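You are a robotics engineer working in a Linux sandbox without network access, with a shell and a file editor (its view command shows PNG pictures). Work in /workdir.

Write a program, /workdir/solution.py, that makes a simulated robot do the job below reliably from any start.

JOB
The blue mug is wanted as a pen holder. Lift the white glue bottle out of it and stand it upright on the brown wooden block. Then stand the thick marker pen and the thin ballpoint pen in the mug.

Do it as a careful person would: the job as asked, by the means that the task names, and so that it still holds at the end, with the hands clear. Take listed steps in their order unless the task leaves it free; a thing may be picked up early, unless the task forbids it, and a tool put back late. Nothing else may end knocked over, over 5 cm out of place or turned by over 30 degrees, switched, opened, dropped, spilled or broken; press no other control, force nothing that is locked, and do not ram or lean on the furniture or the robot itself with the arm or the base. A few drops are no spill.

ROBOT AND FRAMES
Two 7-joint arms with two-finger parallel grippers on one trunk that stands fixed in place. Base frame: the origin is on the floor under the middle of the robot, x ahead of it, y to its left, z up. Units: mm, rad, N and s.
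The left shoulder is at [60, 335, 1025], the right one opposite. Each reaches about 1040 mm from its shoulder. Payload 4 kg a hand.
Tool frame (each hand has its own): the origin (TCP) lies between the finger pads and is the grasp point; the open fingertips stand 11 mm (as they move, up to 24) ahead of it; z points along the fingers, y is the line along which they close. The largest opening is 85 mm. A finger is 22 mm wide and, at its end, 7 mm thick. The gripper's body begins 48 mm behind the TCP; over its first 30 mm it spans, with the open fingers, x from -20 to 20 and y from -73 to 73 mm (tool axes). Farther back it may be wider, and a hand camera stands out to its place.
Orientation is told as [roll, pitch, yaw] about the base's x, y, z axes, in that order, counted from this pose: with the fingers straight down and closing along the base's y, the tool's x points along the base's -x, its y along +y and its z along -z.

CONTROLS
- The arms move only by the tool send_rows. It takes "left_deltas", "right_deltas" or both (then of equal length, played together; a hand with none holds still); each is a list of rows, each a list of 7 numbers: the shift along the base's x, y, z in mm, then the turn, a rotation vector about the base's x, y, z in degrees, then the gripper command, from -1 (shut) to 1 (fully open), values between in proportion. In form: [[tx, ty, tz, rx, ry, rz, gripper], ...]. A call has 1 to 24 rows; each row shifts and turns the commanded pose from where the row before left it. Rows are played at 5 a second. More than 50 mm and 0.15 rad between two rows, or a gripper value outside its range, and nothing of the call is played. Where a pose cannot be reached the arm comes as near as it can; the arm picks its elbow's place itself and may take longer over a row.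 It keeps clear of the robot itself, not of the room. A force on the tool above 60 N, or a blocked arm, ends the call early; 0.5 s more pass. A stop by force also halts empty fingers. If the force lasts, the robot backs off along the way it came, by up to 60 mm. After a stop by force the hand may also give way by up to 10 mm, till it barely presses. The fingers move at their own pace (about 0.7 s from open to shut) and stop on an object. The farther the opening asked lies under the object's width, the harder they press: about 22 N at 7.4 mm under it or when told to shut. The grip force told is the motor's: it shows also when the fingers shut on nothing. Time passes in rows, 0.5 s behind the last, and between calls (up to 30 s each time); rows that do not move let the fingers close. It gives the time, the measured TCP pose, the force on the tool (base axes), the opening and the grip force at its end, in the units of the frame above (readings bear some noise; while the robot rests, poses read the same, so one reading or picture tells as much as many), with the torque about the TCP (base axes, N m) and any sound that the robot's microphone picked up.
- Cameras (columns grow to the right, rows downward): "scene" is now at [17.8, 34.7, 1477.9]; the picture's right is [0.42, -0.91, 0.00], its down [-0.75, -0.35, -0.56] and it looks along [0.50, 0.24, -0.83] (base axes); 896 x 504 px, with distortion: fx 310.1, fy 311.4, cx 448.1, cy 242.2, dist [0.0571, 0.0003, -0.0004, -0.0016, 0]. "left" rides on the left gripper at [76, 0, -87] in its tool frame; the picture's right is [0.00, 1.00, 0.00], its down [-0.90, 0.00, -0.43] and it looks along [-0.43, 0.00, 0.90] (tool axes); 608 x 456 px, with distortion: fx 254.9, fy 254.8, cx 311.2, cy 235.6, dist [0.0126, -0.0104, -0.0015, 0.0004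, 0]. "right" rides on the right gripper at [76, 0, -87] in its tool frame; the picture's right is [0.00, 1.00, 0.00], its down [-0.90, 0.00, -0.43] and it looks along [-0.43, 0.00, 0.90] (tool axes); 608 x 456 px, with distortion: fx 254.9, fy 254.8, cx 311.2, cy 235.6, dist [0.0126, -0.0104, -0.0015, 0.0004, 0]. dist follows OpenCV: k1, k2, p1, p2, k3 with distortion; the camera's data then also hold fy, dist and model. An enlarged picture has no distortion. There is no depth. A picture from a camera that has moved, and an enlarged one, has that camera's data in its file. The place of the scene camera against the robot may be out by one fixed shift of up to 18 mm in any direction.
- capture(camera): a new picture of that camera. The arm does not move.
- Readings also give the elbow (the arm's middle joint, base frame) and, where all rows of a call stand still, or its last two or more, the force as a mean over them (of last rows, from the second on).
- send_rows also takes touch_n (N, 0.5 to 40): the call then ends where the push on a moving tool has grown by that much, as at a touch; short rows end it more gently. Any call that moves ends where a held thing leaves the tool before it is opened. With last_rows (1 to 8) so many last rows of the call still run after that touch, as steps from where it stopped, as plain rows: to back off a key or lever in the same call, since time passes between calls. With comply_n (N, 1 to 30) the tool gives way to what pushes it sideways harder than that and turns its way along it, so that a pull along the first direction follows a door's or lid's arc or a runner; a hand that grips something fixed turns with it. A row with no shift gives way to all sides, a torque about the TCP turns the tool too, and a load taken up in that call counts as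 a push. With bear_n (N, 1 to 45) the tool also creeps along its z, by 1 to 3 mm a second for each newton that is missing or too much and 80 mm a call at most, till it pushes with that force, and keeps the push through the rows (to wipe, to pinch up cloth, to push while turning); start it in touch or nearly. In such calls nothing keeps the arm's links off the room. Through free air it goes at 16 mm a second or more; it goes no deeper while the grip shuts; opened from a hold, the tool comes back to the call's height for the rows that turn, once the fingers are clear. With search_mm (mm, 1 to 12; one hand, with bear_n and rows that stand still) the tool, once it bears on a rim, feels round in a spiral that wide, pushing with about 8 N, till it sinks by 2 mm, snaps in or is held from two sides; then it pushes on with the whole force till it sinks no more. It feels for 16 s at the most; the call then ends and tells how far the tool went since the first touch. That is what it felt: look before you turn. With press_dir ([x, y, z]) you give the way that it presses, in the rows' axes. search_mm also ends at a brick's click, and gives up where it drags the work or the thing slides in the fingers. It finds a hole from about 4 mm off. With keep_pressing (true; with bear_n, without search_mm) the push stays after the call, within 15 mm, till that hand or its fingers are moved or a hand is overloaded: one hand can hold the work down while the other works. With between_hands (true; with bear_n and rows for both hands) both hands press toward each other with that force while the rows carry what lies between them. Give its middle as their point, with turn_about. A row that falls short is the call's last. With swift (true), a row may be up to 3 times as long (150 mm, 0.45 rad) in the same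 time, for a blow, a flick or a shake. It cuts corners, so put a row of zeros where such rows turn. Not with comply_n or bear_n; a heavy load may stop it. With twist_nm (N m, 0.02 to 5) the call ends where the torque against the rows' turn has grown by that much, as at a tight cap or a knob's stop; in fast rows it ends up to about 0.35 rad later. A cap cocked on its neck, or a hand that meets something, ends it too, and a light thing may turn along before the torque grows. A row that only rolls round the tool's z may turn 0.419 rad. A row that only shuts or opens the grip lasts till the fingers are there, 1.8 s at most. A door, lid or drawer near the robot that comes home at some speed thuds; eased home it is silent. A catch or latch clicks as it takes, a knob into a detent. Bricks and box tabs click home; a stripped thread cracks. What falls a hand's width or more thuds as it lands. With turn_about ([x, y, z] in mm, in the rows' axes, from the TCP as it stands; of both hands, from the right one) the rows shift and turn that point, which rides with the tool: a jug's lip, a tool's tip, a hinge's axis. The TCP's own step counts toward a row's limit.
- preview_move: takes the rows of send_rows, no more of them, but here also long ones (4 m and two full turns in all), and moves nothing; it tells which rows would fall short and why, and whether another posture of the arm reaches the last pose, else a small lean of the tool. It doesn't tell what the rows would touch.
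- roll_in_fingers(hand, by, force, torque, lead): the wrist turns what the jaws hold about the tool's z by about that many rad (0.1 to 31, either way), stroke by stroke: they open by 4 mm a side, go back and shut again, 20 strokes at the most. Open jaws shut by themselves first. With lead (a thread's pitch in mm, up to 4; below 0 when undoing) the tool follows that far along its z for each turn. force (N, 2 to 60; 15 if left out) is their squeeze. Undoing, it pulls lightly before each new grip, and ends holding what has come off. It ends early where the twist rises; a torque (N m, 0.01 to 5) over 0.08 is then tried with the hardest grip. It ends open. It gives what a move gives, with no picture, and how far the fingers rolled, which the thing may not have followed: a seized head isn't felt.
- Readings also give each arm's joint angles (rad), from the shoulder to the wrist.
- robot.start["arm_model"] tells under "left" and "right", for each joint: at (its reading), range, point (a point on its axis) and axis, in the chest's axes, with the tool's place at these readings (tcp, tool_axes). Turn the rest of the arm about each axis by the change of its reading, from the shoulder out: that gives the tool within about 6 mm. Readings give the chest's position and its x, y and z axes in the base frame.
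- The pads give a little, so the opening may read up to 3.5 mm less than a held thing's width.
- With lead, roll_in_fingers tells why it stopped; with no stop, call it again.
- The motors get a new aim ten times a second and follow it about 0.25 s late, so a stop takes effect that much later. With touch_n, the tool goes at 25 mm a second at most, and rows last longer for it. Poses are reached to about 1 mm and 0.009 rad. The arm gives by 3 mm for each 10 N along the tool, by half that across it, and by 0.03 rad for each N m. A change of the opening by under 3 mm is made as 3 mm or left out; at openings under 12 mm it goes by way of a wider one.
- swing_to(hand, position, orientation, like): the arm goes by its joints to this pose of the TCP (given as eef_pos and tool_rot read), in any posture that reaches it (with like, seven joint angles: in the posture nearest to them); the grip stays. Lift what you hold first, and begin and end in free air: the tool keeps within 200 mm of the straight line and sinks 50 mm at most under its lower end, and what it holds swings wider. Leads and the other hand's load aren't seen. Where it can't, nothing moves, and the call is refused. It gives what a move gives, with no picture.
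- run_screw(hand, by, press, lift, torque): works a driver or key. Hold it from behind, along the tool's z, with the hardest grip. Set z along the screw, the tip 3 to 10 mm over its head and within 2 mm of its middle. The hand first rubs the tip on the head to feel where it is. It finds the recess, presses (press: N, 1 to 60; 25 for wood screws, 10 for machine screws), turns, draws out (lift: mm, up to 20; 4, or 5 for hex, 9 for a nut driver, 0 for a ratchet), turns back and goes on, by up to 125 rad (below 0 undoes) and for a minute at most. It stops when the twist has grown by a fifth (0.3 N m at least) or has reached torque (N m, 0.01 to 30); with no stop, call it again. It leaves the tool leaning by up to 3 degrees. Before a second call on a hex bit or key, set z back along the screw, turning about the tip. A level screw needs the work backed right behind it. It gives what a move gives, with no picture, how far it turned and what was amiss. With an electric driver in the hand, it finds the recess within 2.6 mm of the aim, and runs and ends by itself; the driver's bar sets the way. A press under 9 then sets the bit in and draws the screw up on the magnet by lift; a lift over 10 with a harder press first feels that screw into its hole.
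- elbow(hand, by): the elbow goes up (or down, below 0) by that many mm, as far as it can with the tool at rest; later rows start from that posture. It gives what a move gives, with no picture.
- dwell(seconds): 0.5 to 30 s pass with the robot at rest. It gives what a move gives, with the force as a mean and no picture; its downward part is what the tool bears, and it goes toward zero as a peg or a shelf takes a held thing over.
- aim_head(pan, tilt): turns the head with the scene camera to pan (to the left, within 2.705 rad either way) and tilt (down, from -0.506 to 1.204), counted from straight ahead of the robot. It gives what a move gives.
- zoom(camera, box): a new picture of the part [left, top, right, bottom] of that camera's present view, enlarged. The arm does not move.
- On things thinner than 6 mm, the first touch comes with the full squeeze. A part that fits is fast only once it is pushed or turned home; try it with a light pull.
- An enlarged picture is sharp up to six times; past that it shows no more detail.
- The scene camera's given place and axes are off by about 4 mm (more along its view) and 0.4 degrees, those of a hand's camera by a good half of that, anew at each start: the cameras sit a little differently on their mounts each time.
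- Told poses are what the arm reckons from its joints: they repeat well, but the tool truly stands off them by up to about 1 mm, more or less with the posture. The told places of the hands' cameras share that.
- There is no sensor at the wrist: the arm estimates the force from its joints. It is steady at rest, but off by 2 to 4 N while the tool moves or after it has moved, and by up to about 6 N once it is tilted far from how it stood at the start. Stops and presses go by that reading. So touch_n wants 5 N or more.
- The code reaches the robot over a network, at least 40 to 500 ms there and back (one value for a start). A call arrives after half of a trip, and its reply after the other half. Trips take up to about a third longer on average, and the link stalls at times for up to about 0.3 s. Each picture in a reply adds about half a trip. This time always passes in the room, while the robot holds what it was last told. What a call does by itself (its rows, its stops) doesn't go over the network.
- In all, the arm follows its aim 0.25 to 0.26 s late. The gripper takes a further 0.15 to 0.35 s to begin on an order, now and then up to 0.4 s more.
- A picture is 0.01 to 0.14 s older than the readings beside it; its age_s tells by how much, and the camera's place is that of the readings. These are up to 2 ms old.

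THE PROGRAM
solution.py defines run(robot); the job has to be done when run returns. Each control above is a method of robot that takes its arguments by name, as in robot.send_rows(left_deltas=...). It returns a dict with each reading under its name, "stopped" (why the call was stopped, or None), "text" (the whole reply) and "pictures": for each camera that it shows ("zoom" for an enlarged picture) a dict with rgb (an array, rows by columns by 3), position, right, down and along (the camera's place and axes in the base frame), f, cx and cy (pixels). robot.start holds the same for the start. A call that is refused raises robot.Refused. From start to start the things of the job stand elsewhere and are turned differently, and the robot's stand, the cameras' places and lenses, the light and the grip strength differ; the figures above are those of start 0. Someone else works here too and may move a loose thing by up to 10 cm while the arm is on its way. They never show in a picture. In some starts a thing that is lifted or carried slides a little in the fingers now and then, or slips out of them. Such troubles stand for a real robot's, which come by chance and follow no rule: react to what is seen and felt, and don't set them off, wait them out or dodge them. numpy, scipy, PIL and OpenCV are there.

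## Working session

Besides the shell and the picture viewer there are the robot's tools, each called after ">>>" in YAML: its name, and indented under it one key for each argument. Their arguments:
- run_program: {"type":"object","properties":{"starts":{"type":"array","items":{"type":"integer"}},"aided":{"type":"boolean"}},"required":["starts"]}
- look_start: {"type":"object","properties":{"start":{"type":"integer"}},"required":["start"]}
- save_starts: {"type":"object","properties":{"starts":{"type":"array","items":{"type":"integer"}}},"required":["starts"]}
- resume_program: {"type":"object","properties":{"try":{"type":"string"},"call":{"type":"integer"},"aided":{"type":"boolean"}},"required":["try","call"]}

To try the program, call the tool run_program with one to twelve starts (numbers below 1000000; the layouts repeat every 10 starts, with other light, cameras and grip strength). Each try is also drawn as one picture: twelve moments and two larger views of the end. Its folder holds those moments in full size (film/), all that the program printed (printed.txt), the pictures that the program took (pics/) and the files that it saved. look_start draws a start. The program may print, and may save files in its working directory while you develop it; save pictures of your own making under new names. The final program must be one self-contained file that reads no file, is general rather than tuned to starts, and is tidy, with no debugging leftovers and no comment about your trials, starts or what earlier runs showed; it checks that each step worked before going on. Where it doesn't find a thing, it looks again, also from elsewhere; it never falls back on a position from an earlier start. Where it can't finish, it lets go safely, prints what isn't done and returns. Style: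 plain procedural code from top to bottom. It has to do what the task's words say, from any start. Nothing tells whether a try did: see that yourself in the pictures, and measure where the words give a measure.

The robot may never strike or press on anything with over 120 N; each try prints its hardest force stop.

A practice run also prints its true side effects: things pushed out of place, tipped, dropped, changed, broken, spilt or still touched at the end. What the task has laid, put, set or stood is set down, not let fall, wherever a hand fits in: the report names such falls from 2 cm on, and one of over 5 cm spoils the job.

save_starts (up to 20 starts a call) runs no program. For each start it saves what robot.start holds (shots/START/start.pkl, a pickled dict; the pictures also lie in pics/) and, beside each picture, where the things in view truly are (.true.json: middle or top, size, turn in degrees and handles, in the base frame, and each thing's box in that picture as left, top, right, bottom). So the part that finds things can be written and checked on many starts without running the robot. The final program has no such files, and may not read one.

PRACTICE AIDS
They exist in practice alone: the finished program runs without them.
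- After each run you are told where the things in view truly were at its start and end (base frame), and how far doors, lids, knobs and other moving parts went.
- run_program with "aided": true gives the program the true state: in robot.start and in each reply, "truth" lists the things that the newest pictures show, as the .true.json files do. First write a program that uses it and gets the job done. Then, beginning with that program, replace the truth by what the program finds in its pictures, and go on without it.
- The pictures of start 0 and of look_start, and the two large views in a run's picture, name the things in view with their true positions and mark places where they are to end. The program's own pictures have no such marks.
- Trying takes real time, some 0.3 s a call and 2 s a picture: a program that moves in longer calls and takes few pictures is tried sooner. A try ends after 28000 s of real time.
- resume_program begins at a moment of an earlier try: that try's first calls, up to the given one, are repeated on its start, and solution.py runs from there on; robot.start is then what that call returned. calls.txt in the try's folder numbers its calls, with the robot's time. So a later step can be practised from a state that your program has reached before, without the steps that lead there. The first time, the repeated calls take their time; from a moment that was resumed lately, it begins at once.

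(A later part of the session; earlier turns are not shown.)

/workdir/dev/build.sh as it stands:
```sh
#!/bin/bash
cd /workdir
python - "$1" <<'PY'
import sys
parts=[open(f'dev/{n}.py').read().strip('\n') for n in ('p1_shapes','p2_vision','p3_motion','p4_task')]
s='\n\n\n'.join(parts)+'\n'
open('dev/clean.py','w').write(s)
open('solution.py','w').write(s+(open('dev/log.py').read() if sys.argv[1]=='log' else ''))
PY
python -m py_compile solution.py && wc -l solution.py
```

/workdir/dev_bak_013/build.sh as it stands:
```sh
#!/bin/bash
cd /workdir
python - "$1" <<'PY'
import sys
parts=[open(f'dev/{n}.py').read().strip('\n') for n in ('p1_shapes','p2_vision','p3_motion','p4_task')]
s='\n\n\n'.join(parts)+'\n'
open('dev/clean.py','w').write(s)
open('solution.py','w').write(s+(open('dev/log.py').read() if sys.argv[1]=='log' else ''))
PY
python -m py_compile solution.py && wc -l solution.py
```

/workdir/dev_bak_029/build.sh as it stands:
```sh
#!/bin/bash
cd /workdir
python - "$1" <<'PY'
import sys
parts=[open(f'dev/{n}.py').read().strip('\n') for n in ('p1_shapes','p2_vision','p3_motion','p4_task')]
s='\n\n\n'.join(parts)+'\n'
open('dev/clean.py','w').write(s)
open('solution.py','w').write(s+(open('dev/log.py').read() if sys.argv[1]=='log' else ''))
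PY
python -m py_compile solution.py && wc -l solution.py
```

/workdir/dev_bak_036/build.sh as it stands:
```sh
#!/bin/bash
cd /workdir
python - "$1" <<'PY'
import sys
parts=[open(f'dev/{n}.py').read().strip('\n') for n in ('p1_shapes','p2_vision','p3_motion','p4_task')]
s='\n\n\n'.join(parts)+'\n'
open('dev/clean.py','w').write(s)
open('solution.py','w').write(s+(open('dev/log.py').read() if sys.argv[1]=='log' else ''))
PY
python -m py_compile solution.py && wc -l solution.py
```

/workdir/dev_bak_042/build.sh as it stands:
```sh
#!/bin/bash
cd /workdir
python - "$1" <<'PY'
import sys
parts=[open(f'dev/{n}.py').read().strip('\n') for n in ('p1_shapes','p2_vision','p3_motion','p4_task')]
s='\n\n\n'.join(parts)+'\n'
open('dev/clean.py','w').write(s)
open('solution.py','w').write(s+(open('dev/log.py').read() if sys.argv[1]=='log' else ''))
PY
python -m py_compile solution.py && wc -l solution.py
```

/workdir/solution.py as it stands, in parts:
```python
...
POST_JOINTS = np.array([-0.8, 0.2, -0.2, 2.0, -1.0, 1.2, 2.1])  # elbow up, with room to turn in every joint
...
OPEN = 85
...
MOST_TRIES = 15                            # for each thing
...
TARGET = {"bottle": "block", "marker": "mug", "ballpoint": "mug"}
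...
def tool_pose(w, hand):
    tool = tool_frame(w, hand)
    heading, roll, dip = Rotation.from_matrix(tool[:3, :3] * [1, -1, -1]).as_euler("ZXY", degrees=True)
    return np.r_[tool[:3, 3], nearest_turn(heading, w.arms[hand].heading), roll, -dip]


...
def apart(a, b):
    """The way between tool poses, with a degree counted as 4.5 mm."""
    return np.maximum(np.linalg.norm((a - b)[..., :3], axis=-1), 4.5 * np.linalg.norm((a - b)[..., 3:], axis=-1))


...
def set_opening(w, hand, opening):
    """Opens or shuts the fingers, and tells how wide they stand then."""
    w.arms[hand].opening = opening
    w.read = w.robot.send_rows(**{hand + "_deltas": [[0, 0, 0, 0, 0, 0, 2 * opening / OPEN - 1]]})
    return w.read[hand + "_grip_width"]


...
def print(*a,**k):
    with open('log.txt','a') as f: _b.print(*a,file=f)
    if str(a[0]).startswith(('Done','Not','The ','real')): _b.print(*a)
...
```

>>> run_program:
  starts: [220,221,222,223,225,228,229,230,231,232,235,237]

```text
start 220: the program ran to its end; ended at 261 s after 137 calls; force stops 0; side effects: none; picture: runs/043_start220/film.png
truly, at the start (base frame, mm): glue bottle middle [770.0, 120.0, 859.0], turned -90.0 degrees; burnishing block middle [834.0, -59.0, 776.0], turned -85.0 degrees; marker pen middle [594.0, -38.0, 774.0], turned -115.0 degrees; mug middle [770.0, 102.0, 812.0], turned -90.0 degrees; ballpoint pen middle [670.0, -40.0, 769.0], turned -90.0 degrees
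truly, at the end (base frame, mm): glue bottle middle [832.0, -59.0, 874.0], turned -100.0 degrees; burnishing block middle [834.0, -59.0, 776.0], turned -85.0 degrees; marker pen middle [791.0, 118.0, 839.0], turned -170.0 degrees; mug middle [770.0, 102.0, 812.0], turned -90.0 degrees; ballpoint pen middle [754.0, 140.0, 830.0], turned -58.0 degrees; scrubbing brush middle [707.0, -210.0, 802.0], turned 0.0 degrees
truly, parts that move: desk lamp switch slides from 0 (shut) to 2 (open) mm: -0 at the start, -0 to -0 on the way, -0 at the end
Done: the glue bottle stands on the block, and both pens stand in the mug.
real 453 cpu 74

start 221: the program ran to its end; ended at 254 s after 137 calls; force stops 0; side effects: none; picture: runs/043_start221/film.png
truly, at the start (base frame, mm): glue bottle middle [820.0, 120.0, 859.0], turned -90.0 degrees; burnishing block middle [866.0, -79.0, 776.0], turned -21.0 degrees; marker pen middle [677.0, 226.0, 774.0], turned -153.0 degrees; mug middle [820.0, 102.0, 812.0], turned -90.0 degrees; ballpoint pen middle [720.0, -40.0, 769.0], turned -90.0 degrees
truly, at the end (base frame, mm): glue bottle middle [869.0, -78.0, 874.0], turned -57.0 degrees; burnishing block middle [866.0, -79.0, 776.0], turned -21.0 degrees; marker pen middle [840.0, 114.0, 839.0], turned -15.0 degrees; mug middle [820.0, 102.0, 812.0], turned -90.0 degrees; ballpoint pen middle [822.0, 129.0, 822.0], turned -175.0 degrees; scrubbing brush middle [757.0, -210.0, 802.0], turned 0.0 degrees
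truly, parts that move: desk lamp switch slides from 0 (shut) to 2 (open) mm: -0 at the start, -0 to -0 on the way, -0 at the end
Done: the glue bottle stands on the block, and both pens stand in the mug.
real 453 cpu 75

start 222: the program ran to its end; ended at 456 s after 228 calls; force stops 0; side effects: none; picture: runs/043_start222/film.png
truly, at the start (base frame, mm): glue bottle middle [820.0, 70.0, 859.0], turned -90.0 degrees; burnishing block middle [917.0, 100.0, 776.0], turned -85.0 degrees; marker pen middle [641.0, -152.0, 774.0], turned 123.0 degrees; mug middle [820.0, 52.0, 812.0], turned -90.0 degrees; ballpoint pen middle [720.0, -90.0, 769.0], turned -90.0 degrees
truly, at the end (base frame, mm): glue bottle middle [918.0, 102.0, 874.0], turned -96.0 degrees; burnishing block middle [917.0, 100.0, 776.0], turned -85.0 degrees; marker pen middle [829.0, 63.0, 839.0], turned 33.0 degrees; mug middle [820.0, 52.0, 812.0], turned -90.0 degrees; ballpoint pen middle [824.0, 85.0, 831.0], turned 59.0 degrees; scrubbing brush middle [757.0, -260.0, 802.0], turned 0.0 degrees
truly, parts that move: desk lamp switch slides from 0 (shut) to 2 (open) mm: -0 at the start, -0 to -0 on the way, -0 at the end
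The bottle has slid down and hangs by its nozzle.
The bottle is not held well enough to be carried.
The ballpoint has left the fingers.
Done: the glue bottle stands on the block, and both pens stand in the mug.
real 632 cpu 133

start 223: the program ran to its end; ended at 351 s after 164 calls; force stops 0; side effects: none; picture: runs/043_start223/film.png
truly, at the start (base frame, mm): glue bottle middle [720.0, 70.0, 859.0], turned -90.0 degrees; burnishing block middle [715.0, -96.0, 776.0], turned -92.0 degrees; marker pen middle [561.0, -74.0, 774.0], turned 60.0 degrees; mug middle [720.0, 52.0, 812.0], turned -90.0 degrees; ballpoint pen middle [620.0, -90.0, 769.0], turned -90.0 degrees; scrubbing brush middle [657.0, -260.0, 802.0], turned 0.0 degrees
truly, at the end (base frame, mm): glue bottle middle [718.0, -94.0, 874.0], turned -94.0 degrees; burnishing block middle [715.0, -96.0, 776.0], turned -92.0 degrees; marker pen middle [739.0, 63.0, 839.0], turned -9.0 degrees; mug middle [720.0, 52.0, 812.0], turned -90.0 degrees; ballpoint pen middle [722.0, 75.0, 822.0], turned -172.0 degrees; scrubbing brush middle [657.0, -260.0, 802.0], turned 0.0 degrees; belt blank middle [690.0, 456.0, 737.0], its own corners [[1100.0, 463.0, 770.0], [486.0, 473.0, 771.0], [466.0, 453.0, 489.0], [1010.0, 433.0, 773.0]], 100% lying open; belt blank middle [703.0, 433.0, 733.0], its own corners [[1125.0, 423.0, 761.0], [496.0, 471.0, 765.0], [486.0, 376.0, 491.0], [1036.0, 398.0, 769.0]], 100% lying open; belt blank middle [687.0, 447.0, 726.0], its own corners [[1102.0, 452.0, 761.0], [476.0, 438.0, 618.0], [482.0, 370.0, 459.0], [1015.0, 421.0, 772.0]], 100% lying open; belt blank middle [702.0, 460.0, 734.0], its own corners [[1127.0, 455.0, 762.0], [471.0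, 423.0, 489.0], [470.0, 405.0, 494.0], [1035.0, 434.0, 770.0]], 100% lying open; belt blank middle [723.0, 438.0, 731.0], its own corners [[1180.0, 431.0, 761.0], [491.0, 474.0, 764.0], [484.0, 380.0, 473.0], [1119.0, 413.0, 766.0]], 100% lying open; belt blank middle [703.0, 432.0, 718.0], its own corners [[1143.0, 408.0, 761.0], [492.0, 462.0, 761.0], [488.0, 434.0, 418.0], [1083.0, 389.0, 761.0]], 100% lying open; belt blank middle [692.0, 498.0, 717.0], its own corners [[1063.0, 488.0, 772.0], [424.0, 524.0, 695.0], [422.0, 495.0, 389.0], [1152.0, 460.0, 766.0]], 100% lying open; belt blank middle [670.0, 447.0, 692.0], its own corners [[1093.0, 437.0, 769.0], [452.0, 493.0, 588.0], [455.0, 462.0, 319.0], [761.0, 398.0, 766.0]], 100% lying open; belt blank middle [721.0, 471.0, 730.0], its own corners [[1180.0, 467.0, 761.0], [470.0, 444.0, 463.0], [470.0, 426.0, 466.0], [1029.0, 449.0, 770.0]], 100% lying open
Done: the glue bottle stands on the block, and both pens stand in the mug.
real 514 cpu 89

start 225: the program ran to its end; ended at 279 s after 155 calls; force stops 0; side effects: none; picture: runs/043_start225/film.png
truly, at the start (base frame, mm): glue bottle middle [820.0, 70.0, 859.0], turned -90.0 degrees; burnishing block middle [887.0, -125.0, 776.0], turned 177.0 degrees; marker pen middle [634.0, -50.0, 774.0], turned 72.0 degrees; mug middle [820.0, 52.0, 812.0], turned -90.0 degrees; ballpoint pen middle [720.0, -90.0, 769.0], turned -90.0 degrees
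truly, at the end (base frame, mm): glue bottle middle [890.0, -126.0, 874.0], turned -133.0 degrees; burnishing block middle [887.0, -125.0, 776.0], turned 177.0 degrees; marker pen middle [838.0, 74.0, 839.0], turned 8.0 degrees; mug middle [820.0, 52.0, 812.0], turned -90.0 degrees; ballpoint pen middle [835.0, 57.0, 827.0], turned -166.0 degrees; scrubbing brush middle [757.0, -260.0, 802.0], turned 0.0 degrees
truly, parts that move: desk lamp switch slides from 0 (shut) to 2 (open) mm: -0 at the start, -0 to -0 on the way, -0 at the end
The marker has left the fingers.
Done: the glue bottle stands on the block, and both pens stand in the mug.
real 473 cpu 79

start 228: the program ran to its end; ended at 230 s after 127 calls; force stops 0; side effects: none; picture: runs/043_start228/film.png
truly, at the start (base frame, mm): glue bottle middle [820.0, 120.0, 859.0], turned -90.0 degrees; burnishing block middle [918.0, -76.0, 776.0], turned 91.0 degrees; marker pen middle [652.0, 195.0, 774.0], turned 74.0 degrees; mug middle [820.0, 102.0, 812.0], turned -90.0 degrees; ballpoint pen middle [720.0, -40.0, 769.0], turned -90.0 degrees; scrubbing brush middle [757.0, -210.0, 802.0], turned 0.0 degrees
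truly, at the end (base frame, mm): glue bottle middle [914.0, -76.0, 874.0], turned -90.0 degrees; burnishing block middle [918.0, -76.0, 776.0], turned 91.0 degrees; marker pen middle [840.0, 113.0, 839.0], turned 144.0 degrees; mug middle [820.0, 100.0, 812.0], turned -90.0 degrees; ballpoint pen middle [819.0, 96.0, 830.0], turned 103.0 degrees; scrubbing brush middle [757.0, -210.0, 802.0], turned 0.0 degrees
truly, parts that move: desk lamp switch slides from 0 (shut) to 2 (open) mm: -0 at the start, -0 to -0 on the way, -0 at the end
Done: the glue bottle stands on the block, and both pens stand in the mug.
real 418 cpu 69

start 229: the program ran to its end; ended at 236 s after 128 calls; force stops 0; side effects: none; picture: runs/043_start229/film.png
truly, at the start (base frame, mm): glue bottle middle [770.0, 70.0, 859.0], turned -90.0 degrees; burnishing block middle [852.0, -129.0, 776.0], turned 46.0 degrees; marker pen middle [681.0, 182.0, 774.0], turned 1.0 degrees; mug middle [770.0, 52.0, 812.0], turned -90.0 degrees; ballpoint pen middle [670.0, -90.0, 769.0], turned -90.0 degrees; scrubbing brush middle [707.0, -260.0, 802.0], turned 0.0 degrees
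truly, at the end (base frame, mm): glue bottle middle [853.0, -129.0, 874.0], turned -114.0 degrees; burnishing block middle [852.0, -129.0, 776.0], turned 46.0 degrees; marker pen middle [774.0, 75.0, 839.0], turned 46.0 degrees; mug middle [770.0, 52.0, 812.0], turned -90.0 degrees; ballpoint pen middle [776.0, 60.0, 822.0], turned -164.0 degrees; scrubbing brush middle [707.0, -260.0, 802.0], turned 0.0 degrees
truly, parts that move: desk lamp switch slides from 0 (shut) to 2 (open) mm: -0 at the start, -0 to -0 on the way, -0 at the end
Done: the glue bottle stands on the block, and both pens stand in the mug.
real 431 cpu 71

start 230: the program ran to its end; ended at 266 s after 133 calls; force stops 0; side effects: none; picture: runs/043_start230/film.png
truly, at the start (base frame, mm): glue bottle middle [770.0, 120.0, 859.0], turned -90.0 degrees; burnishing block middle [834.0, -59.0, 776.0], turned -85.0 degrees; marker pen middle [594.0, -38.0, 774.0], turned -115.0 degrees; mug middle [770.0, 102.0, 812.0], turned -90.0 degrees; ballpoint pen middle [670.0, -40.0, 769.0], turned -90.0 degrees; scrubbing brush middle [707.0, -210.0, 802.0], turned 0.0 degrees
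truly, at the end (base frame, mm): glue bottle middle [834.0, -58.0, 874.0], turned -98.0 degrees; burnishing block middle [834.0, -59.0, 776.0], turned -85.0 degrees; marker pen middle [792.0, 118.0, 839.0], turned -169.0 degrees; mug middle [770.0, 102.0, 812.0], turned -90.0 degrees; ballpoint pen middle [752.0, 134.0, 829.0], turned -67.0 degrees; scrubbing brush middle [707.0, -210.0, 802.0], turned 0.0 degrees
truly, parts that move: desk lamp switch slides from 0 (shut) to 2 (open) mm: -0 at the start, -0 to -0 on the way, -0 at the end
Done: the glue bottle stands on the block, and both pens stand in the mug.
real 456 cpu 72

start 231: the program ran to its end; ended at 275 s after 128 calls; force stops 0; side effects: none; picture: runs/043_start231/film.png
truly, at the start (base frame, mm): glue bottle middle [820.0, 120.0, 859.0], turned -90.0 degrees; burnishing block middle [866.0, -79.0, 776.0], turned -21.0 degrees; marker pen middle [677.0, 226.0, 774.0], turned -153.0 degrees; mug middle [820.0, 102.0, 812.0], turned -90.0 degrees; ballpoint pen middle [720.0, -40.0, 769.0], turned -90.0 degrees; scrubbing brush middle [757.0, -210.0, 802.0], turned 0.0 degrees
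truly, at the end (base frame, mm): glue bottle middle [867.0, -78.0, 874.0], turned -55.0 degrees; burnishing block middle [866.0, -79.0, 776.0], turned -21.0 degrees; marker pen middle [839.0, 124.0, 839.0], turned 4.0 degrees; mug middle [820.0, 102.0, 812.0], turned -90.0 degrees; ballpoint pen middle [810.0, 130.0, 826.0], turned -78.0 degrees; scrubbing brush middle [757.0, -210.0, 802.0], turned 0.0 degrees
truly, parts that move: desk lamp switch slides from 0 (shut) to 2 (open) mm: -0 at the start, -0 to -0 on the way, -0 at the end
Done: the glue bottle stands on the block, and both pens stand in the mug.
real 460 cpu 73

start 232: the program ran to its end; ended at 267 s after 130 calls; force stops 0; side effects: none; picture: runs/043_start232/film.png
truly, at the start (base frame, mm): glue bottle middle [820.0, 70.0, 859.0], turned -90.0 degrees; burnishing block middle [917.0, 100.0, 776.0], turned -85.0 degrees; marker pen middle [641.0, -152.0, 774.0], turned 123.0 degrees; mug middle [820.0, 52.0, 812.0], turned -90.0 degrees; ballpoint pen middle [720.0, -90.0, 769.0], turned -90.0 degrees
truly, at the end (base frame, mm): glue bottle middle [913.0, 100.0, 874.0], turned -87.0 degrees; burnishing block middle [917.0, 100.0, 776.0], turned -85.0 degrees; marker pen middle [824.0, 89.0, 839.0], turned 74.0 degrees; mug middle [820.0, 52.0, 812.0], turned -90.0 degrees; ballpoint pen middle [827.0, 69.0, 822.0], turned -118.0 degrees; scrubbing brush middle [757.0, -260.0, 802.0], turned 0.0 degrees
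truly, parts that move: desk lamp switch slides from 0 (shut) to 2 (open) mm: -0 at the start, -0 to -0 on the way, -0 at the end
Done: the glue bottle stands on the block, and both pens stand in the mug.
real 453 cpu 75

start 235: the program ran to its end; ended at 312 s after 138 calls; force stops 0; side effects: none; picture: runs/043_start235/film.png
truly, at the start (base frame, mm): glue bottle middle [820.0, 70.0, 859.0], turned -90.0 degrees; burnishing block middle [887.0, -125.0, 776.0], turned 177.0 degrees; marker pen middle [634.0, -50.0, 774.0], turned 72.0 degrees; mug middle [820.0, 52.0, 812.0], turned -90.0 degrees; ballpoint pen middle [720.0, -90.0, 769.0], turned -90.0 degrees
truly, at the end (base frame, mm): glue bottle middle [891.0, -124.0, 874.0], turned -132.0 degrees; burnishing block middle [887.0, -125.0, 776.0], turned 177.0 degrees; marker pen middle [830.0, 90.0, 839.0], turned -101.0 degrees; mug middle [820.0, 51.0, 812.0], turned -90.0 degrees; ballpoint pen middle [834.0, 69.0, 826.0], turned -148.0 degrees; scrubbing brush middle [757.0, -260.0, 802.0], turned 0.0 degrees
truly, parts that move: desk lamp switch slides from 0 (shut) to 2 (open) mm: -0 at the start, -0 to -0 on the way, -0 at the end
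Done: the glue bottle stands on the block, and both pens stand in the mug.
real 462 cpu 72

start 237: the program ran to its end; ended at 599 s after 253 calls; force stops 0; side effects: none; picture: runs/043_start237/film.png
truly, at the start (base frame, mm): glue bottle middle [770.0, 20.0, 859.0], turned -90.0 degrees; burnishing block middle [832.0, -177.0, 776.0], turned 155.0 degrees; marker pen middle [631.0, 42.0, 774.0], turned -123.0 degrees; mug middle [770.0, 2.0, 812.0], turned -90.0 degrees; ballpoint pen middle [670.0, -140.0, 769.0], turned -90.0 degrees
truly, at the end (base frame, mm): glue bottle middle [836.0, -178.0, 874.0], turned -76.0 degrees; burnishing block middle [832.0, -177.0, 776.0], turned 155.0 degrees; marker pen middle [792.0, 23.0, 839.0], turned 17.0 degrees; mug middle [770.0, 2.0, 812.0], turned -90.0 degrees; ballpoint pen middle [777.0, 2.0, 831.0], turned -42.0 degrees; scrubbing brush middle [707.0, -310.0, 802.0], turned 0.0 degrees; belt blank middle [740.0, 406.0, 737.0], its own corners [[1150.0, 413.0, 770.0], [536.0, 423.0, 771.0], [516.0, 403.0, 489.0], [1060.0, 383.0, 773.0]], 100% lying open; belt blank middle [737.0, 397.0, 726.0], its own corners [[1152.0, 402.0, 761.0], [526.0, 388.0, 618.0], [532.0, 320.0, 459.0], [1065.0, 371.0, 772.0]], 100% lying open
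truly, parts that move: desk lamp switch slides from 0 (shut) to 2 (open) mm: -0 at the start, -0 to -0 on the way, -0 at the end
The marker is not held well enough to be carried.
The ballpoint has left the fingers.
The ballpoint has left the fingers.
Done: the glue bottle stands on the block, and both pens stand in the mug.
real 693 cpu 148
```

```bash
cd /workdir && bash dev/ev.sh 043_start237 043_start222 | grep -v SWING | cut -c1-130 | sed 's/ q\[[^]]*\]//'
```

```text
== 043_start237
  plan right cost0.84 goal[767,18,922,26,0,40] ('right',0,40) 
  plan right cost1.96 goal[831,-179,937,41,0,40]  [29.6  0.   0.   0.   0.   0. ]
   t76 r n24 [833,-180,942,41,0,40] w29.0 touch
  plan left cost1.97 goal[604,-9,792,-123,0,-36] ('left',1,36,0,20) 
LOOK8 mar m0.55 s1.0 @[630,39,773] y-121 e0
   t127 l n24 [601,-13,790,-121,0,-36] w38.3 touch
The marker is not held well enough to be carried.
   t142 l n24 [600,-12,792,-121,0,-36] w20.1 touch
LOOK10 mar m0.61 s2.7 @[636,43,774] y-121 e0
  plan right cost2.06 goal[606,-9,792,-121,0,-36] ('right',1,36,0,20) 
LOOK12 mar m0.58 s1.4 @[611,-30,774] y-120 e0
   t212 r n24 [585,-82,790,-119,0,-36] w38.0 touch
  plan right cost1.31 goal[778,13,903,37,3,47]  [10.9  3.2  7.4  2.4 -1.1  0.9]
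LOOK18 mar m0.64 s1.5 @[790,27,840] y8 e74
  plan left cost1.52 goal[672,-83,792,90,0,-36] ('left',-1,36,0,20) 
   t319 l n24 [672,-82,790,89,0,-36] w29.0 touch
  plan left cost4.63 goal[755,25,893,-72,2,53]  [-47.    1.7  -0.2  -8.3 -16.8   8.5]
   t332 l n24 [675,-79,853,85,0,-32] w0.0 STOP stopped in row 5 (left hand): the held thing left 
The ballpoint has left the fingers.
  NO PLAN
LOOK22 bal m0.54 s2.7 @[678,-124,770] y-104 e0
  plan right cost1.13 goal[689,-84,791,76,0,45] ('right',-1,-45,0,20) 
   t384 r n24 [688,-86,790,76,0,45] w29.7 touch
   t389 r n4 [687,-85,816,76,0,45] w0.0 STOP stopped in row 4 (right hand): the held thing left 
The ballpoint has left the fingers.
LOOK25 bal m0.54 s2.7 @[679,-125,770] y-104 e0
   t437 r n24 [690,-85,790,74,0,45] w29.0 touch
  NO PLAN
  plan right cost1.26 goal[724,199,791,43,0,43]  [  5.    0.   90.  -78.2 129.2   0. ]
   t472 r n24 [724,199,792,43,0,43] w8.9 touch
  plan left cost1.15 goal[655,135,793,-137,0,-36] ('left',1,36,0,20) 
   t526 l n24 [653,131,790,-137,0,-36] w29.0 touch
  plan left cost4.34 goal[757,-5,894,17,1,53]  [ 42.2   1.4  -0.2   5.7 -18.9   5.1]
LOOK37 mar m0.60 s1.4 @[787,29,840] y0 e72 | bal m0.54 s1.0 @[779,4,832] y-175 e88
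Done: the glue bottle stands on the block,and both pens stand in the mug.
real 693 cpu 148
== 043_start222
  plan left cost1.20 goal[809,78,926,-34,0,50] ('left',-15,50) 
LOOK2 mar m0.68 s1.2 @[643,-152,780] y125 e0
   t45 l n8 [812,76,966,-34,0,50] w11.2 STOP stopped in row 6 (left hand): the held thing left the
The bottle has slid down and hangs by its nozzle.
The bottle is not held well enough to be carried.
   t47 l n24 [812,76,959,-34,0,50] w11.2 touch
  plan left cost1.17 goal[812,71,924,-4,0,50] ('left',15,50) 
  plan left cost0.69 goal[908,101,939,-7,0,50]  [8.6 0.  0.  0.  0.  0. ]
   t104 l n24 [908,103,939,-7,0,50] w29.6 touch
  plan right cost1.25 goal[609,-104,797,124,0,-36] ('right',1,36,0,20) 
   t149 r n24 [608,-103,791,124,0,-36] w38.4 touch
  plan right cost1.59 goal[824,55,911,29,1,49]  [ 2.2  1.3  3.6  6.4 -5.8  1.5]
LOOK15 mar m0.57 s1.2 @[829,64,844] y19 e86
  plan left cost1.87 goal[722,-35,794,90,0,-36] ('left',-1,36,0,20) 
LOOK17 bal m0.62 s1.7 @[770,-35,771] y-87 e0
  plan left cost2.69 goal[768,-78,793,-57,0,45] ('left',1,-45,30,20) 
   t261 l n24 [769,-78,790,-58,0,45] w35.6 touch
  NO PLAN
  plan left cost1.37 goal[741,159,791,-66,0,50]  [-58.    0.   90.  -70.9 250.    0. ]
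   t293 l n24 [742,158,791,-65,0,50] w8.8 touch
LOOK22 bal m0.55 s2.3 @[727,198,771] y-70 e0
  plan left cost1.15 goal[707,251,794,110,0,-36] ('left',-1,36,0,20) 
   t338 l n24 [708,249,791,111,0,-36] w28.8 touch
  plan left cost3.53 goal[814,112,895,-62,-2,58]  [-44.2  -1.6  -4.3   2.5  12.9   9.2]
   t350 l n24 [730,222,852,86,0,-16] w0.0 STOP stopped in row 10 (left hand): the held thing left
The ballpoint has left the fingers.
  NO PLAN
LOOK26 bal m0.52 s2.1 @[735,190,771] y-99 e0
  plan left cost2.51 goal[742,245,793,96,0,-36] ('left',-1,36,15,20) 
   t394 l n24 [741,244,791,96,0,-36] w32.0 touch
  plan left cost3.63 goal[815,112,895,-67,-1,57]  [-49.2  -0.8  -2.7   1.   15.3   8.1]
Done: the glue bottle stands on the block,and both pens stand in the mug.
real 632 cpu 133
```

```bash
cd /workdir && bash dev/build.sh clean && awk 'length>120{print FILENAME": "FNR": "length}' solution.py; grep -n -i -E "truth|open\(|pickle|imwrite|debug|trial|todo|start [0-9]|_D\.|time\." solution.py; python -m pyflakes solution.py 2>&1 | head; python - <<'E'
import ast,re
s=open('/workdir/solution.py').read(); t=ast.parse(s)
names=[n.name for n in t.body if isinstance(n,ast.FunctionDef)]
for n in t.body:
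    if isinstance(n,ast.Assign):
        names+= [x.id for tg in n.targets for x in ast.walk(tg) if isinstance(x,ast.Name)]
    if isinstance(n,(ast.Import,ast.ImportFrom)): names+=[a.asname or a.name for a in n.names]
print('unused:',[n for n in names if len(re.findall(r'\b'+n+r'\b',s))<2]); print(len(names),'top-level names')
for f in ast.walk(t):
    if isinstance(f,ast.FunctionDef):
        used={x.id for x in ast.walk(f) if isinstance(x,ast.Name) and isinstance(x.ctx,ast.Load)}
        un=[a.arg for a in f.args.args if a.arg not in used]+[x.id for x in ast.walk(f) if isinstance(x,ast.Name) and isinstance(x.ctx,ast.Store) and x.id not in used and x.id!='_']
        if un: print(f.name,un)
E
grep -n "print(" solution.py; grep -n -E " +$" solution.py | head
```

```text
1292 solution.py
python3.13: No module named pyflakes
unused: ['run']
143 top-level names
786:        print(f"The {name} has left the fingers.")
790:        print("The bottle has slid down and hangs by its nozzle.")
1199:        print(f"The {name} is not held well enough to be carried.")
1272:        print("Not done: the mug is not to be seen, so nothing was moved.")
1280:            print("Done: the glue bottle stands on the block, and both pens stand in the mug.")
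1284:            print("Not done, or not to be seen:", ", ".join(f"the {name} to the {TARGET[name]}" for name in left))
```

```bash
cd /workdir && python - <<'E'
import sys; sys.path.insert(0,'dev'); from ed import sub
sub(3,'''    if w.arms[hand].opening < OPEN:
        set_opening(w, hand, OPEN)
        w.read = w.robot.elbow(hand=hand, by=200)
    astray = np.abs(w.read[hand + "_joint angles"] - POST_JOINTS).max() > 1.2
    if astray and apart(tool_pose(w, hand), post) <= 12:
        with suppress(w.robot.Refused):
            w.read = w.robot.swing_to(''','''    with suppress(w.robot.Refused):
        if w.arms[hand].opening < OPEN:
            set_opening(w, hand, OPEN)
            w.read = w.robot.elbow(hand=hand, by=200)
        astray = np.abs(w.read[hand + "_joint angles"] - POST_JOINTS).max() > 1.2
        if astray and apart(tool_pose(w, hand), post) <= 12:
            w.read = w.robot.swing_to(''')
sub(4,'''        name = left[0]
        if tries[name] == MOST_TRIES or not {name, TARGET[name]} <= seen:
            print(''','''        due = ["bottle"] if "bottle" in left else left
        ready = [name for name in due if tries[name] < MOST_TRIES and {name, TARGET[name]} <= seen]
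        if not ready:
            print(''')
sub(4,'''            return
        tries[name] += 1
''','''            return
        name = ready[0]
        tries[name] += 1
''')
E
bash dev/build.sh clean && awk 'length>120' solution.py; sed -n '/^def park/,/^# ---/p' solution.py; sed -n '/^def run/,$p' solution.py; md5sum solution.py; cp solution.py my/final_candidate.py
```

```text
1294 solution.py
def park(w, hand):
    """Takes an empty hand back to its post, and its arm to the usual posture there."""
    post = mirrored(hand, POST)
    for _ in range(3):
        if apart(tool_pose(w, hand), post) > 12:
            follow(w, hand, [*route(w, hand, post), post], 30)
    with suppress(w.robot.Refused):
        if w.arms[hand].opening < OPEN:
            set_opening(w, hand, OPEN)
            w.read = w.robot.elbow(hand=hand, by=200)
        astray = np.abs(w.read[hand + "_joint angles"] - POST_JOINTS).max() > 1.2
        if astray and apart(tool_pose(w, hand), post) <= 12:
            w.read = w.robot.swing_to(hand=hand, position=w.read[hand + "_eef_pos"],
                                      orientation=w.read[hand + "_tool_rot"], like=POST_JOINTS.tolist())


# ---------------------------------------------------------------- planning grips and placings
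def run(robot):
    w = set_up(robot)
    robot.aim_head(pan=0.0, tilt=0.78)
    for hand in HANDS:
        follow(w, hand, [mirrored(hand, POST)], 30)
    if not any(find_bench(w, [take_view(w, name) for name in CAMERAS]) for _ in from_elsewhere(w)):
        print("Not done: the mug is not to be seen, so nothing was moved.")
        return

    tries = dict.fromkeys(TARGET, 0)
    while True:
        seen = survey(w)
        left = [name for name, target in TARGET.items() if not ({name, target} <= seen and is_done(w, name))]
        if not left:
            print("Done: the glue bottle stands on the block, and both pens stand in the mug.")
            return
        due = ["bottle"] if "bottle" in left else left
        ready = [name for name in due if tries[name] < MOST_TRIES and {name, TARGET[name]} <= seen]
        if not ready:
            print("Not done, or not to be seen:", ", ".join(f"the {name} to the {TARGET[name]}" for name in left))
            return
        name = ready[0]
        tries[name] += 1
        if take(w, name):
            set_down(w, TARGET[name])
        if holding(w):
            set_down(w, None)
        if holding(w):
            put_back(w)
38e1e4d5512350a9069eebcb472bacaa  solution.py
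```

>>> run_program:
  starts: [500,501,502,503,504,505,506,507,508,509]

```text
start 500: the program ran to its end; ended at 376 s after 193 calls; force stops 0; side effects: none; picture: runs/044_start500/film.png
truly, at the start (base frame, mm): glue bottle middle [770.0, 120.0, 859.0], turned -90.0 degrees; burnishing block middle [834.0, -59.0, 776.0], turned -85.0 degrees; marker pen middle [594.0, -38.0, 774.0], turned -115.0 degrees; mug middle [770.0, 102.0, 812.0], turned -90.0 degrees; ballpoint pen middle [670.0, -40.0, 769.0], turned -90.0 degrees; scrubbing brush middle [707.0, -210.0, 802.0], turned 0.0 degrees
truly, at the end (base frame, mm): glue bottle middle [834.0, -60.0, 874.0], turned -98.0 degrees; burnishing block middle [834.0, -59.0, 776.0], turned -85.0 degrees; marker pen middle [791.0, 121.0, 839.0], turned -166.0 degrees; mug middle [770.0, 102.0, 812.0], turned -90.0 degrees; ballpoint pen middle [746.0, 114.0, 830.0], turned 40.0 degrees; scrubbing brush middle [707.0, -210.0, 802.0], turned 0.0 degrees
truly, parts that move: desk lamp switch slides from 0 (shut) to 2 (open) mm: -0 at the start, -0 to -0 on the way, -0 at the end
Done: the glue bottle stands on the block, and both pens stand in the mug.

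start 501: the program ran to its end; ended at 233 s after 133 calls; force stops 0; side effects: none; picture: runs/044_start501/film.png
truly, at the start (base frame, mm): glue bottle middle [820.0, 120.0, 859.0], turned -90.0 degrees; burnishing block middle [866.0, -79.0, 776.0], turned -21.0 degrees; marker pen middle [677.0, 226.0, 774.0], turned -153.0 degrees; mug middle [820.0, 102.0, 812.0], turned -90.0 degrees; ballpoint pen middle [720.0, -40.0, 769.0], turned -90.0 degrees
truly, at the end (base frame, mm): glue bottle middle [864.0, -80.0, 874.0], turned -133.0 degrees; burnishing block middle [866.0, -79.0, 776.0], turned -21.0 degrees; marker pen middle [839.0, 115.0, 839.0], turned -18.0 degrees; mug middle [820.0, 102.0, 812.0], turned -90.0 degrees; ballpoint pen middle [813.0, 102.0, 831.0], turned -61.0 degrees; scrubbing brush middle [757.0, -210.0, 802.0], turned 0.0 degrees
truly, parts that move: desk lamp switch slides from 0 (shut) to 2 (open) mm: -0 at the start, -0 to -0 on the way, -0 at the end
Done: the glue bottle stands on the block, and both pens stand in the mug.

start 502: the program ran to its end; ended at 462 s after 217 calls; force stops 0; side effects: none; picture: runs/044_start502/film.png
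truly, at the start (base frame, mm): glue bottle middle [820.0, 70.0, 859.0], turned -90.0 degrees; burnishing block middle [917.0, 100.0, 776.0], turned -85.0 degrees; marker pen middle [641.0, -152.0, 774.0], turned 123.0 degrees; mug middle [820.0, 52.0, 812.0], turned -90.0 degrees; ballpoint pen middle [720.0, -90.0, 769.0], turned -90.0 degrees
truly, at the end (base frame, mm): glue bottle middle [919.0, 101.0, 874.0], turned -86.0 degrees; burnishing block middle [917.0, 100.0, 776.0], turned -85.0 degrees; marker pen middle [838.0, 74.0, 839.0], turned 24.0 degrees; mug middle [820.0, 52.0, 812.0], turned -90.0 degrees; ballpoint pen middle [824.0, 59.0, 823.0], turned -175.0 degrees; scrubbing brush middle [757.0, -260.0, 802.0], turned 0.0 degrees
truly, parts that move: desk lamp switch slides from 0 (shut) to 2 (open) mm: -0 at the start, -0 to -0 on the way, -0 at the end
The marker has left the fingers.
The ballpoint has left the fingers.
The ballpoint has left the fingers.
Done: the glue bottle stands on the block, and both pens stand in the mug.

start 503: the program ran to its end; ended at 311 s after 163 calls; force stops 0; side effects: none; picture: runs/044_start503/film.png
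truly, at the start (base frame, mm): glue bottle middle [720.0, 70.0, 859.0], turned -90.0 degrees; burnishing block middle [715.0, -96.0, 776.0], turned -92.0 degrees; marker pen middle [561.0, -74.0, 774.0], turned 60.0 degrees; mug middle [720.0, 52.0, 812.0], turned -90.0 degrees; ballpoint pen middle [620.0, -90.0, 769.0], turned -90.0 degrees; scrubbing brush middle [657.0, -260.0, 802.0], turned 0.0 degrees
truly, at the end (base frame, mm): glue bottle middle [717.0, -95.0, 874.0], turned -98.0 degrees; burnishing block middle [715.0, -96.0, 776.0], turned -92.0 degrees; marker pen middle [740.0, 60.0, 839.0], turned -42.0 degrees; mug middle [720.0, 52.0, 812.0], turned -90.0 degrees; ballpoint pen middle [725.0, 49.0, 829.0], turned 144.0 degrees; scrubbing brush middle [657.0, -260.0, 802.0], turned 0.0 degrees; belt blank middle [690.0, 456.0, 737.0], its own corners [[1100.0, 463.0, 770.0], [486.0, 473.0, 771.0], [466.0, 453.0, 489.0], [1010.0, 433.0, 773.0]], 100% lying open; belt blank middle [703.0, 433.0, 733.0], its own corners [[1125.0, 423.0, 761.0], [496.0, 471.0, 765.0], [486.0, 376.0, 491.0], [1036.0, 398.0, 769.0]], 100% lying open; belt blank middle [687.0, 447.0, 726.0], its own corners [[1102.0, 452.0, 761.0], [476.0, 438.0, 618.0], [482.0, 370.0, 459.0], [1015.0, 421.0, 772.0]], 100% lying open; belt blank middle [702.0, 460.0, 734.0], its own corners [[1127.0, 455.0, 762.0], [471.0, 423.0, 489.0], [470.0, 405.0, 494.0], [1035.0, 434.0, 770.0]], 100% lying open; belt blank middle [723.0, 438.0, 731.0], its own corners [[1180.0, 431.0, 761.0], [491.0, 474.0, 764.0], [484.0, 380.0, 473.0], [1119.0, 413.0, 766.0]], 100% lying open; belt blank middle [703.0, 432.0, 718.0], its own corners [[1143.0, 408.0, 761.0], [492.0, 462.0, 761.0], [488.0, 434.0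, 418.0], [1083.0, 389.0, 761.0]], 100% lying open; belt blank middle [692.0, 498.0, 717.0], its own corners [[1063.0, 488.0, 772.0], [424.0, 524.0, 695.0], [422.0, 495.0, 389.0], [1152.0, 460.0, 766.0]], 100% lying open; belt blank middle [670.0, 447.0, 692.0], its own corners [[1093.0, 437.0, 769.0], [452.0, 493.0, 588.0], [455.0, 462.0, 319.0], [761.0, 398.0, 766.0]], 100% lying open; belt blank middle [721.0, 471.0, 730.0], its own corners [[1180.0, 467.0, 761.0], [470.0, 444.0, 463.0], [470.0, 426.0, 466.0], [1029.0, 449.0, 770.0]], 100% lying open; belt blank middle [692.0, 483.0, 718.0], its own corners [[707.0, 506.0, 766.0], [465.0, 487.0, 540.0], [470.0, 456.0, 410.0], [1044.0, 459.0, 770.0]], 100% lying open
Done: the glue bottle stands on the block, and both pens stand in the mug.

start 504: the program ran to its end; ended at 320 s after 172 calls; force stops 0; side effects: none; picture: runs/044_start504/film.png
truly, at the start (base frame, mm): glue bottle middle [720.0, 20.0, 859.0], turned -90.0 degrees; burnishing block middle [748.0, -173.0, 776.0], turned 145.0 degrees; marker pen middle [566.0, 81.0, 774.0], turned 114.0 degrees; mug middle [720.0, 2.0, 812.0], turned -90.0 degrees; ballpoint pen middle [620.0, -140.0, 769.0], turned -90.0 degrees; scrubbing brush middle [657.0, -310.0, 802.0], turned 0.0 degrees
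truly, at the end (base frame, mm): glue bottle middle [749.0, -172.0, 874.0], turned -70.0 degrees; burnishing block middle [748.0, -173.0, 776.0], turned 145.0 degrees; marker pen middle [670.0, -88.0, 775.0], turned 55.0 degrees; mug middle [720.0, 2.0, 812.0], turned -90.0 degrees; ballpoint pen middle [742.0, 13.0, 830.0], turned -176.0 degrees; scrubbing brush middle [657.0, -310.0, 802.0], turned 0.0 degrees; belt blank middle [690.0, 406.0, 737.0], its own corners [[1100.0, 414.0, 770.0], [486.0, 424.0, 771.0], [466.0, 403.0, 489.0], [1010.0, 383.0, 773.0]], 100% lying open; belt blank middle [687.0, 397.0, 726.0], its own corners [[1102.0, 402.0, 761.0], [476.0, 388.0, 618.0], [482.0, 320.0, 459.0], [1015.0, 371.0, 772.0]], 100% lying open; belt blank middle [702.0, 410.0, 734.0], its own corners [[1127.0, 405.0, 762.0], [471.0, 373.0, 489.0], [470.0, 355.0, 494.0], [1035.0, 384.0, 770.0]], 100% lying open; belt blank middle [703.0, 383.0, 733.0], its own corners [[1125.0, 373.0, 761.0], [496.0, 421.0, 765.0], [486.0, 326.0, 491.0], [1036.0, 348.0, 769.0]], 100% lying open; belt blank middle [692.0, 448.0, 717.0], its own corners [[1063.0, 439.0, 772.0], [424.0, 474.0, 695.0], [422.0, 445.0, 389.0], [1152.0, 410.0, 766.0]], 100% lying open; belt blank middle [723.0, 389.0, 731.0], its own corners [[1180.0, 382.0, 761.0], [491.0, 424.0, 764.0], [484.0, 330.0, 473.0], [1119.0, 363.0, 766.0]], 100% lying open; belt blank middle [701.0, 457.0, 718.0], its own corners [[1164.0, 472.0, 768.0], [425.0, 475.0, 404.0], [425.0, 457.0, 403.0], [983.0, 432.0, 770.0]], 100% lying open; belt blank middle [670.0, 397.0, 692.0], its own corners [[1093.0, 387.0, 769.0], [452.0, 443.0, 588.0], [455.0, 412.0, 319.0], [761.0, 348.0, 766.0]], 100% lying open; belt blank middle [692.0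, 434.0, 718.0], its own corners [[707.0, 456.0, 766.0], [465.0, 437.0, 540.0], [470.0, 406.0, 410.0], [1044.0, 409.0, 770.0]], 100% lying open; belt blank middle [703.0, 382.0, 718.0], its own corners [[1143.0, 358.0, 761.0], [492.0, 412.0, 761.0], [488.0, 384.0, 418.0], [1083.0, 340.0, 761.0]], 100% lying open
The marker has left the fingers.
Not done, or not to be seen: the marker to the mug

start 505: the program ran to its end; ended at 303 s after 184 calls; force stops 0; side effects: none; picture: runs/044_start505/film.png
truly, at the start (base frame, mm): glue bottle middle [820.0, 70.0, 859.0], turned -90.0 degrees; burnishing block middle [887.0, -125.0, 776.0], turned 177.0 degrees; marker pen middle [634.0, -50.0, 774.0], turned 72.0 degrees; mug middle [820.0, 52.0, 812.0], turned -90.0 degrees; ballpoint pen middle [720.0, -90.0, 769.0], turned -90.0 degrees
truly, at the end (base frame, mm): glue bottle middle [892.0, -125.0, 874.0], turned -131.0 degrees; burnishing block middle [887.0, -125.0, 776.0], turned 177.0 degrees; marker pen middle [840.0, 64.0, 839.0], turned -10.0 degrees; mug middle [820.0, 52.0, 812.0], turned -90.0 degrees; ballpoint pen middle [822.0, 78.0, 822.0], turned -178.0 degrees; scrubbing brush middle [757.0, -260.0, 802.0], turned 0.0 degrees
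truly, parts that move: desk lamp switch slides from 0 (shut) to 2 (open) mm: -0 at the start, -0 to -0 on the way, -0 at the end
The bottle has slid down and hangs by its nozzle.
The bottle is not held well enough to be carried.
The marker has left the fingers.
Done: the glue bottle stands on the block, and both pens stand in the mug.

start 506: the program ran to its end; ended at 234 s after 127 calls; force stops 0; side effects: none; picture: runs/044_start506/film.png
truly, at the start (base frame, mm): glue bottle middle [770.0, 20.0, 859.0], turned -90.0 degrees; burnishing block middle [894.0, -84.0, 776.0], turned 97.0 degrees; marker pen middle [585.0, 33.0, 774.0], turned -84.0 degrees; mug middle [770.0, 2.0, 812.0], turned -90.0 degrees; ballpoint pen middle [670.0, -140.0, 769.0], turned -90.0 degrees
truly, at the end (base frame, mm): glue bottle middle [896.0, -83.0, 874.0], turned -94.0 degrees; burnishing block middle [894.0, -84.0, 776.0], turned 97.0 degrees; marker pen middle [786.0, 8.0, 839.0], turned 147.0 degrees; mug middle [770.0, 2.0, 812.0], turned -90.0 degrees; ballpoint pen middle [760.0, 44.0, 830.0], turned -65.0 degrees; scrubbing brush middle [707.0, -310.0, 802.0], turned 0.0 degrees; belt blank middle [740.0, 406.0, 737.0], its own corners [[1150.0, 413.0, 770.0], [536.0, 423.0, 771.0], [516.0, 403.0, 489.0], [1060.0, 383.0, 773.0]], 100% lying open; belt blank middle [737.0, 397.0, 726.0], its own corners [[1152.0, 402.0, 761.0], [526.0, 388.0, 618.0], [532.0, 320.0, 459.0], [1065.0, 371.0, 772.0]], 100% lying open
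truly, parts that move: desk lamp switch slides from 0 (shut) to 2 (open) mm: -0 at the start, -0 to -0 on the way, -0 at the end; kitchen scale tare button slides from 0 (shut) to 2 (open) mm: -0 at the start, -0 to -0 on the way, -0 at the end
Done: the glue bottle stands on the block, and both pens stand in the mug.

start 507: the program ran to its end; ended at 305 s after 159 calls; force stops 0; side effects: none; picture: runs/044_start507/film.png
truly, at the start (base frame, mm): glue bottle middle [770.0, 20.0, 859.0], turned -90.0 degrees; burnishing block middle [832.0, -177.0, 776.0], turned 155.0 degrees; marker pen middle [631.0, 42.0, 774.0], turned -123.0 degrees; mug middle [770.0, 2.0, 812.0], turned -90.0 degrees; ballpoint pen middle [670.0, -140.0, 769.0], turned -90.0 degrees
truly, at the end (base frame, mm): glue bottle middle [835.0, -174.0, 874.0], turned -79.0 degrees; burnishing block middle [832.0, -177.0, 776.0], turned 155.0 degrees; marker pen middle [789.0, 14.0, 839.0], turned 9.0 degrees; mug middle [770.0, 2.0, 812.0], turned -90.0 degrees; ballpoint pen middle [759.0, 44.0, 831.0], turned -65.0 degrees; scrubbing brush middle [707.0, -310.0, 802.0], turned 0.0 degrees; belt blank middle [740.0, 406.0, 737.0], its own corners [[1150.0, 413.0, 770.0], [536.0, 423.0, 771.0], [516.0, 403.0, 489.0], [1060.0, 383.0, 773.0]], 100% lying open; belt blank middle [737.0, 397.0, 726.0], its own corners [[1152.0, 402.0, 761.0], [526.0, 388.0, 618.0], [532.0, 320.0, 459.0], [1065.0, 371.0, 772.0]], 100% lying open
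truly, parts that move: desk lamp switch slides from 0 (shut) to 2 (open) mm: -0 at the start, -0 to -0 on the way, -0 at the end
The marker is not held well enough to be carried.
Done: the glue bottle stands on the block, and both pens stand in the mug.

start 508: the program ran to its end; ended at 267 s after 160 calls; force stops 0; side effects: none; picture: runs/044_start508/film.png
truly, at the start (base frame, mm): glue bottle middle [820.0, 120.0, 859.0], turned -90.0 degrees; burnishing block middle [918.0, -76.0, 776.0], turned 91.0 degrees; marker pen middle [652.0, 195.0, 774.0], turned 74.0 degrees; mug middle [820.0, 102.0, 812.0], turned -90.0 degrees; ballpoint pen middle [720.0, -40.0, 769.0], turned -90.0 degrees; scrubbing brush middle [757.0, -210.0, 802.0], turned 0.0 degrees
truly, at the end (base frame, mm): glue bottle middle [921.0, -72.0, 874.0], turned -88.0 degrees; burnishing block middle [918.0, -76.0, 776.0], turned 91.0 degrees; marker pen middle [831.0, 102.0, 839.0], turned -45.0 degrees; mug middle [820.0, 102.0, 812.0], turned -90.0 degrees; ballpoint pen middle [837.0, 129.0, 828.0], turned -177.0 degrees; scrubbing brush middle [757.0, -210.0, 802.0], turned 0.0 degrees
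truly, parts that move: desk lamp switch slides from 0 (shut) to 2 (open) mm: -0 at the start, -0 to -0 on the way, -0 at the end
The marker has left the fingers.
Done: the glue bottle stands on the block, and both pens stand in the mug.

start 509: the program ran to its end; ended at 270 s after 138 calls; force stops 0; side effects: none; picture: runs/044_start509/film.png
truly, at the start (base frame, mm): glue bottle middle [770.0, 70.0, 859.0], turned -90.0 degrees; burnishing block middle [852.0, -129.0, 776.0], turned 46.0 degrees; marker pen middle [681.0, 182.0, 774.0], turned 1.0 degrees; mug middle [770.0, 52.0, 812.0], turned -90.0 degrees; ballpoint pen middle [670.0, -90.0, 769.0], turned -90.0 degrees
truly, at the end (base frame, mm): glue bottle middle [855.0, -122.0, 874.0], turned -106.0 degrees; burnishing block middle [852.0, -129.0, 776.0], turned 46.0 degrees; marker pen middle [782.0, 89.0, 839.0], turned -112.0 degrees; mug middle [769.0, 55.0, 812.0], turned -89.0 degrees; ballpoint pen middle [756.0, 94.0, 830.0], turned -85.0 degrees; scrubbing brush middle [707.0, -260.0, 802.0], turned 0.0 degrees
truly, parts that move: desk lamp switch slides from 0 (shut) to 2 (open) mm: -0 at the start, -0 to -0 on the way, -0 at the end
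Done: the glue bottle stands on the block, and both pens stand in the mug.
```

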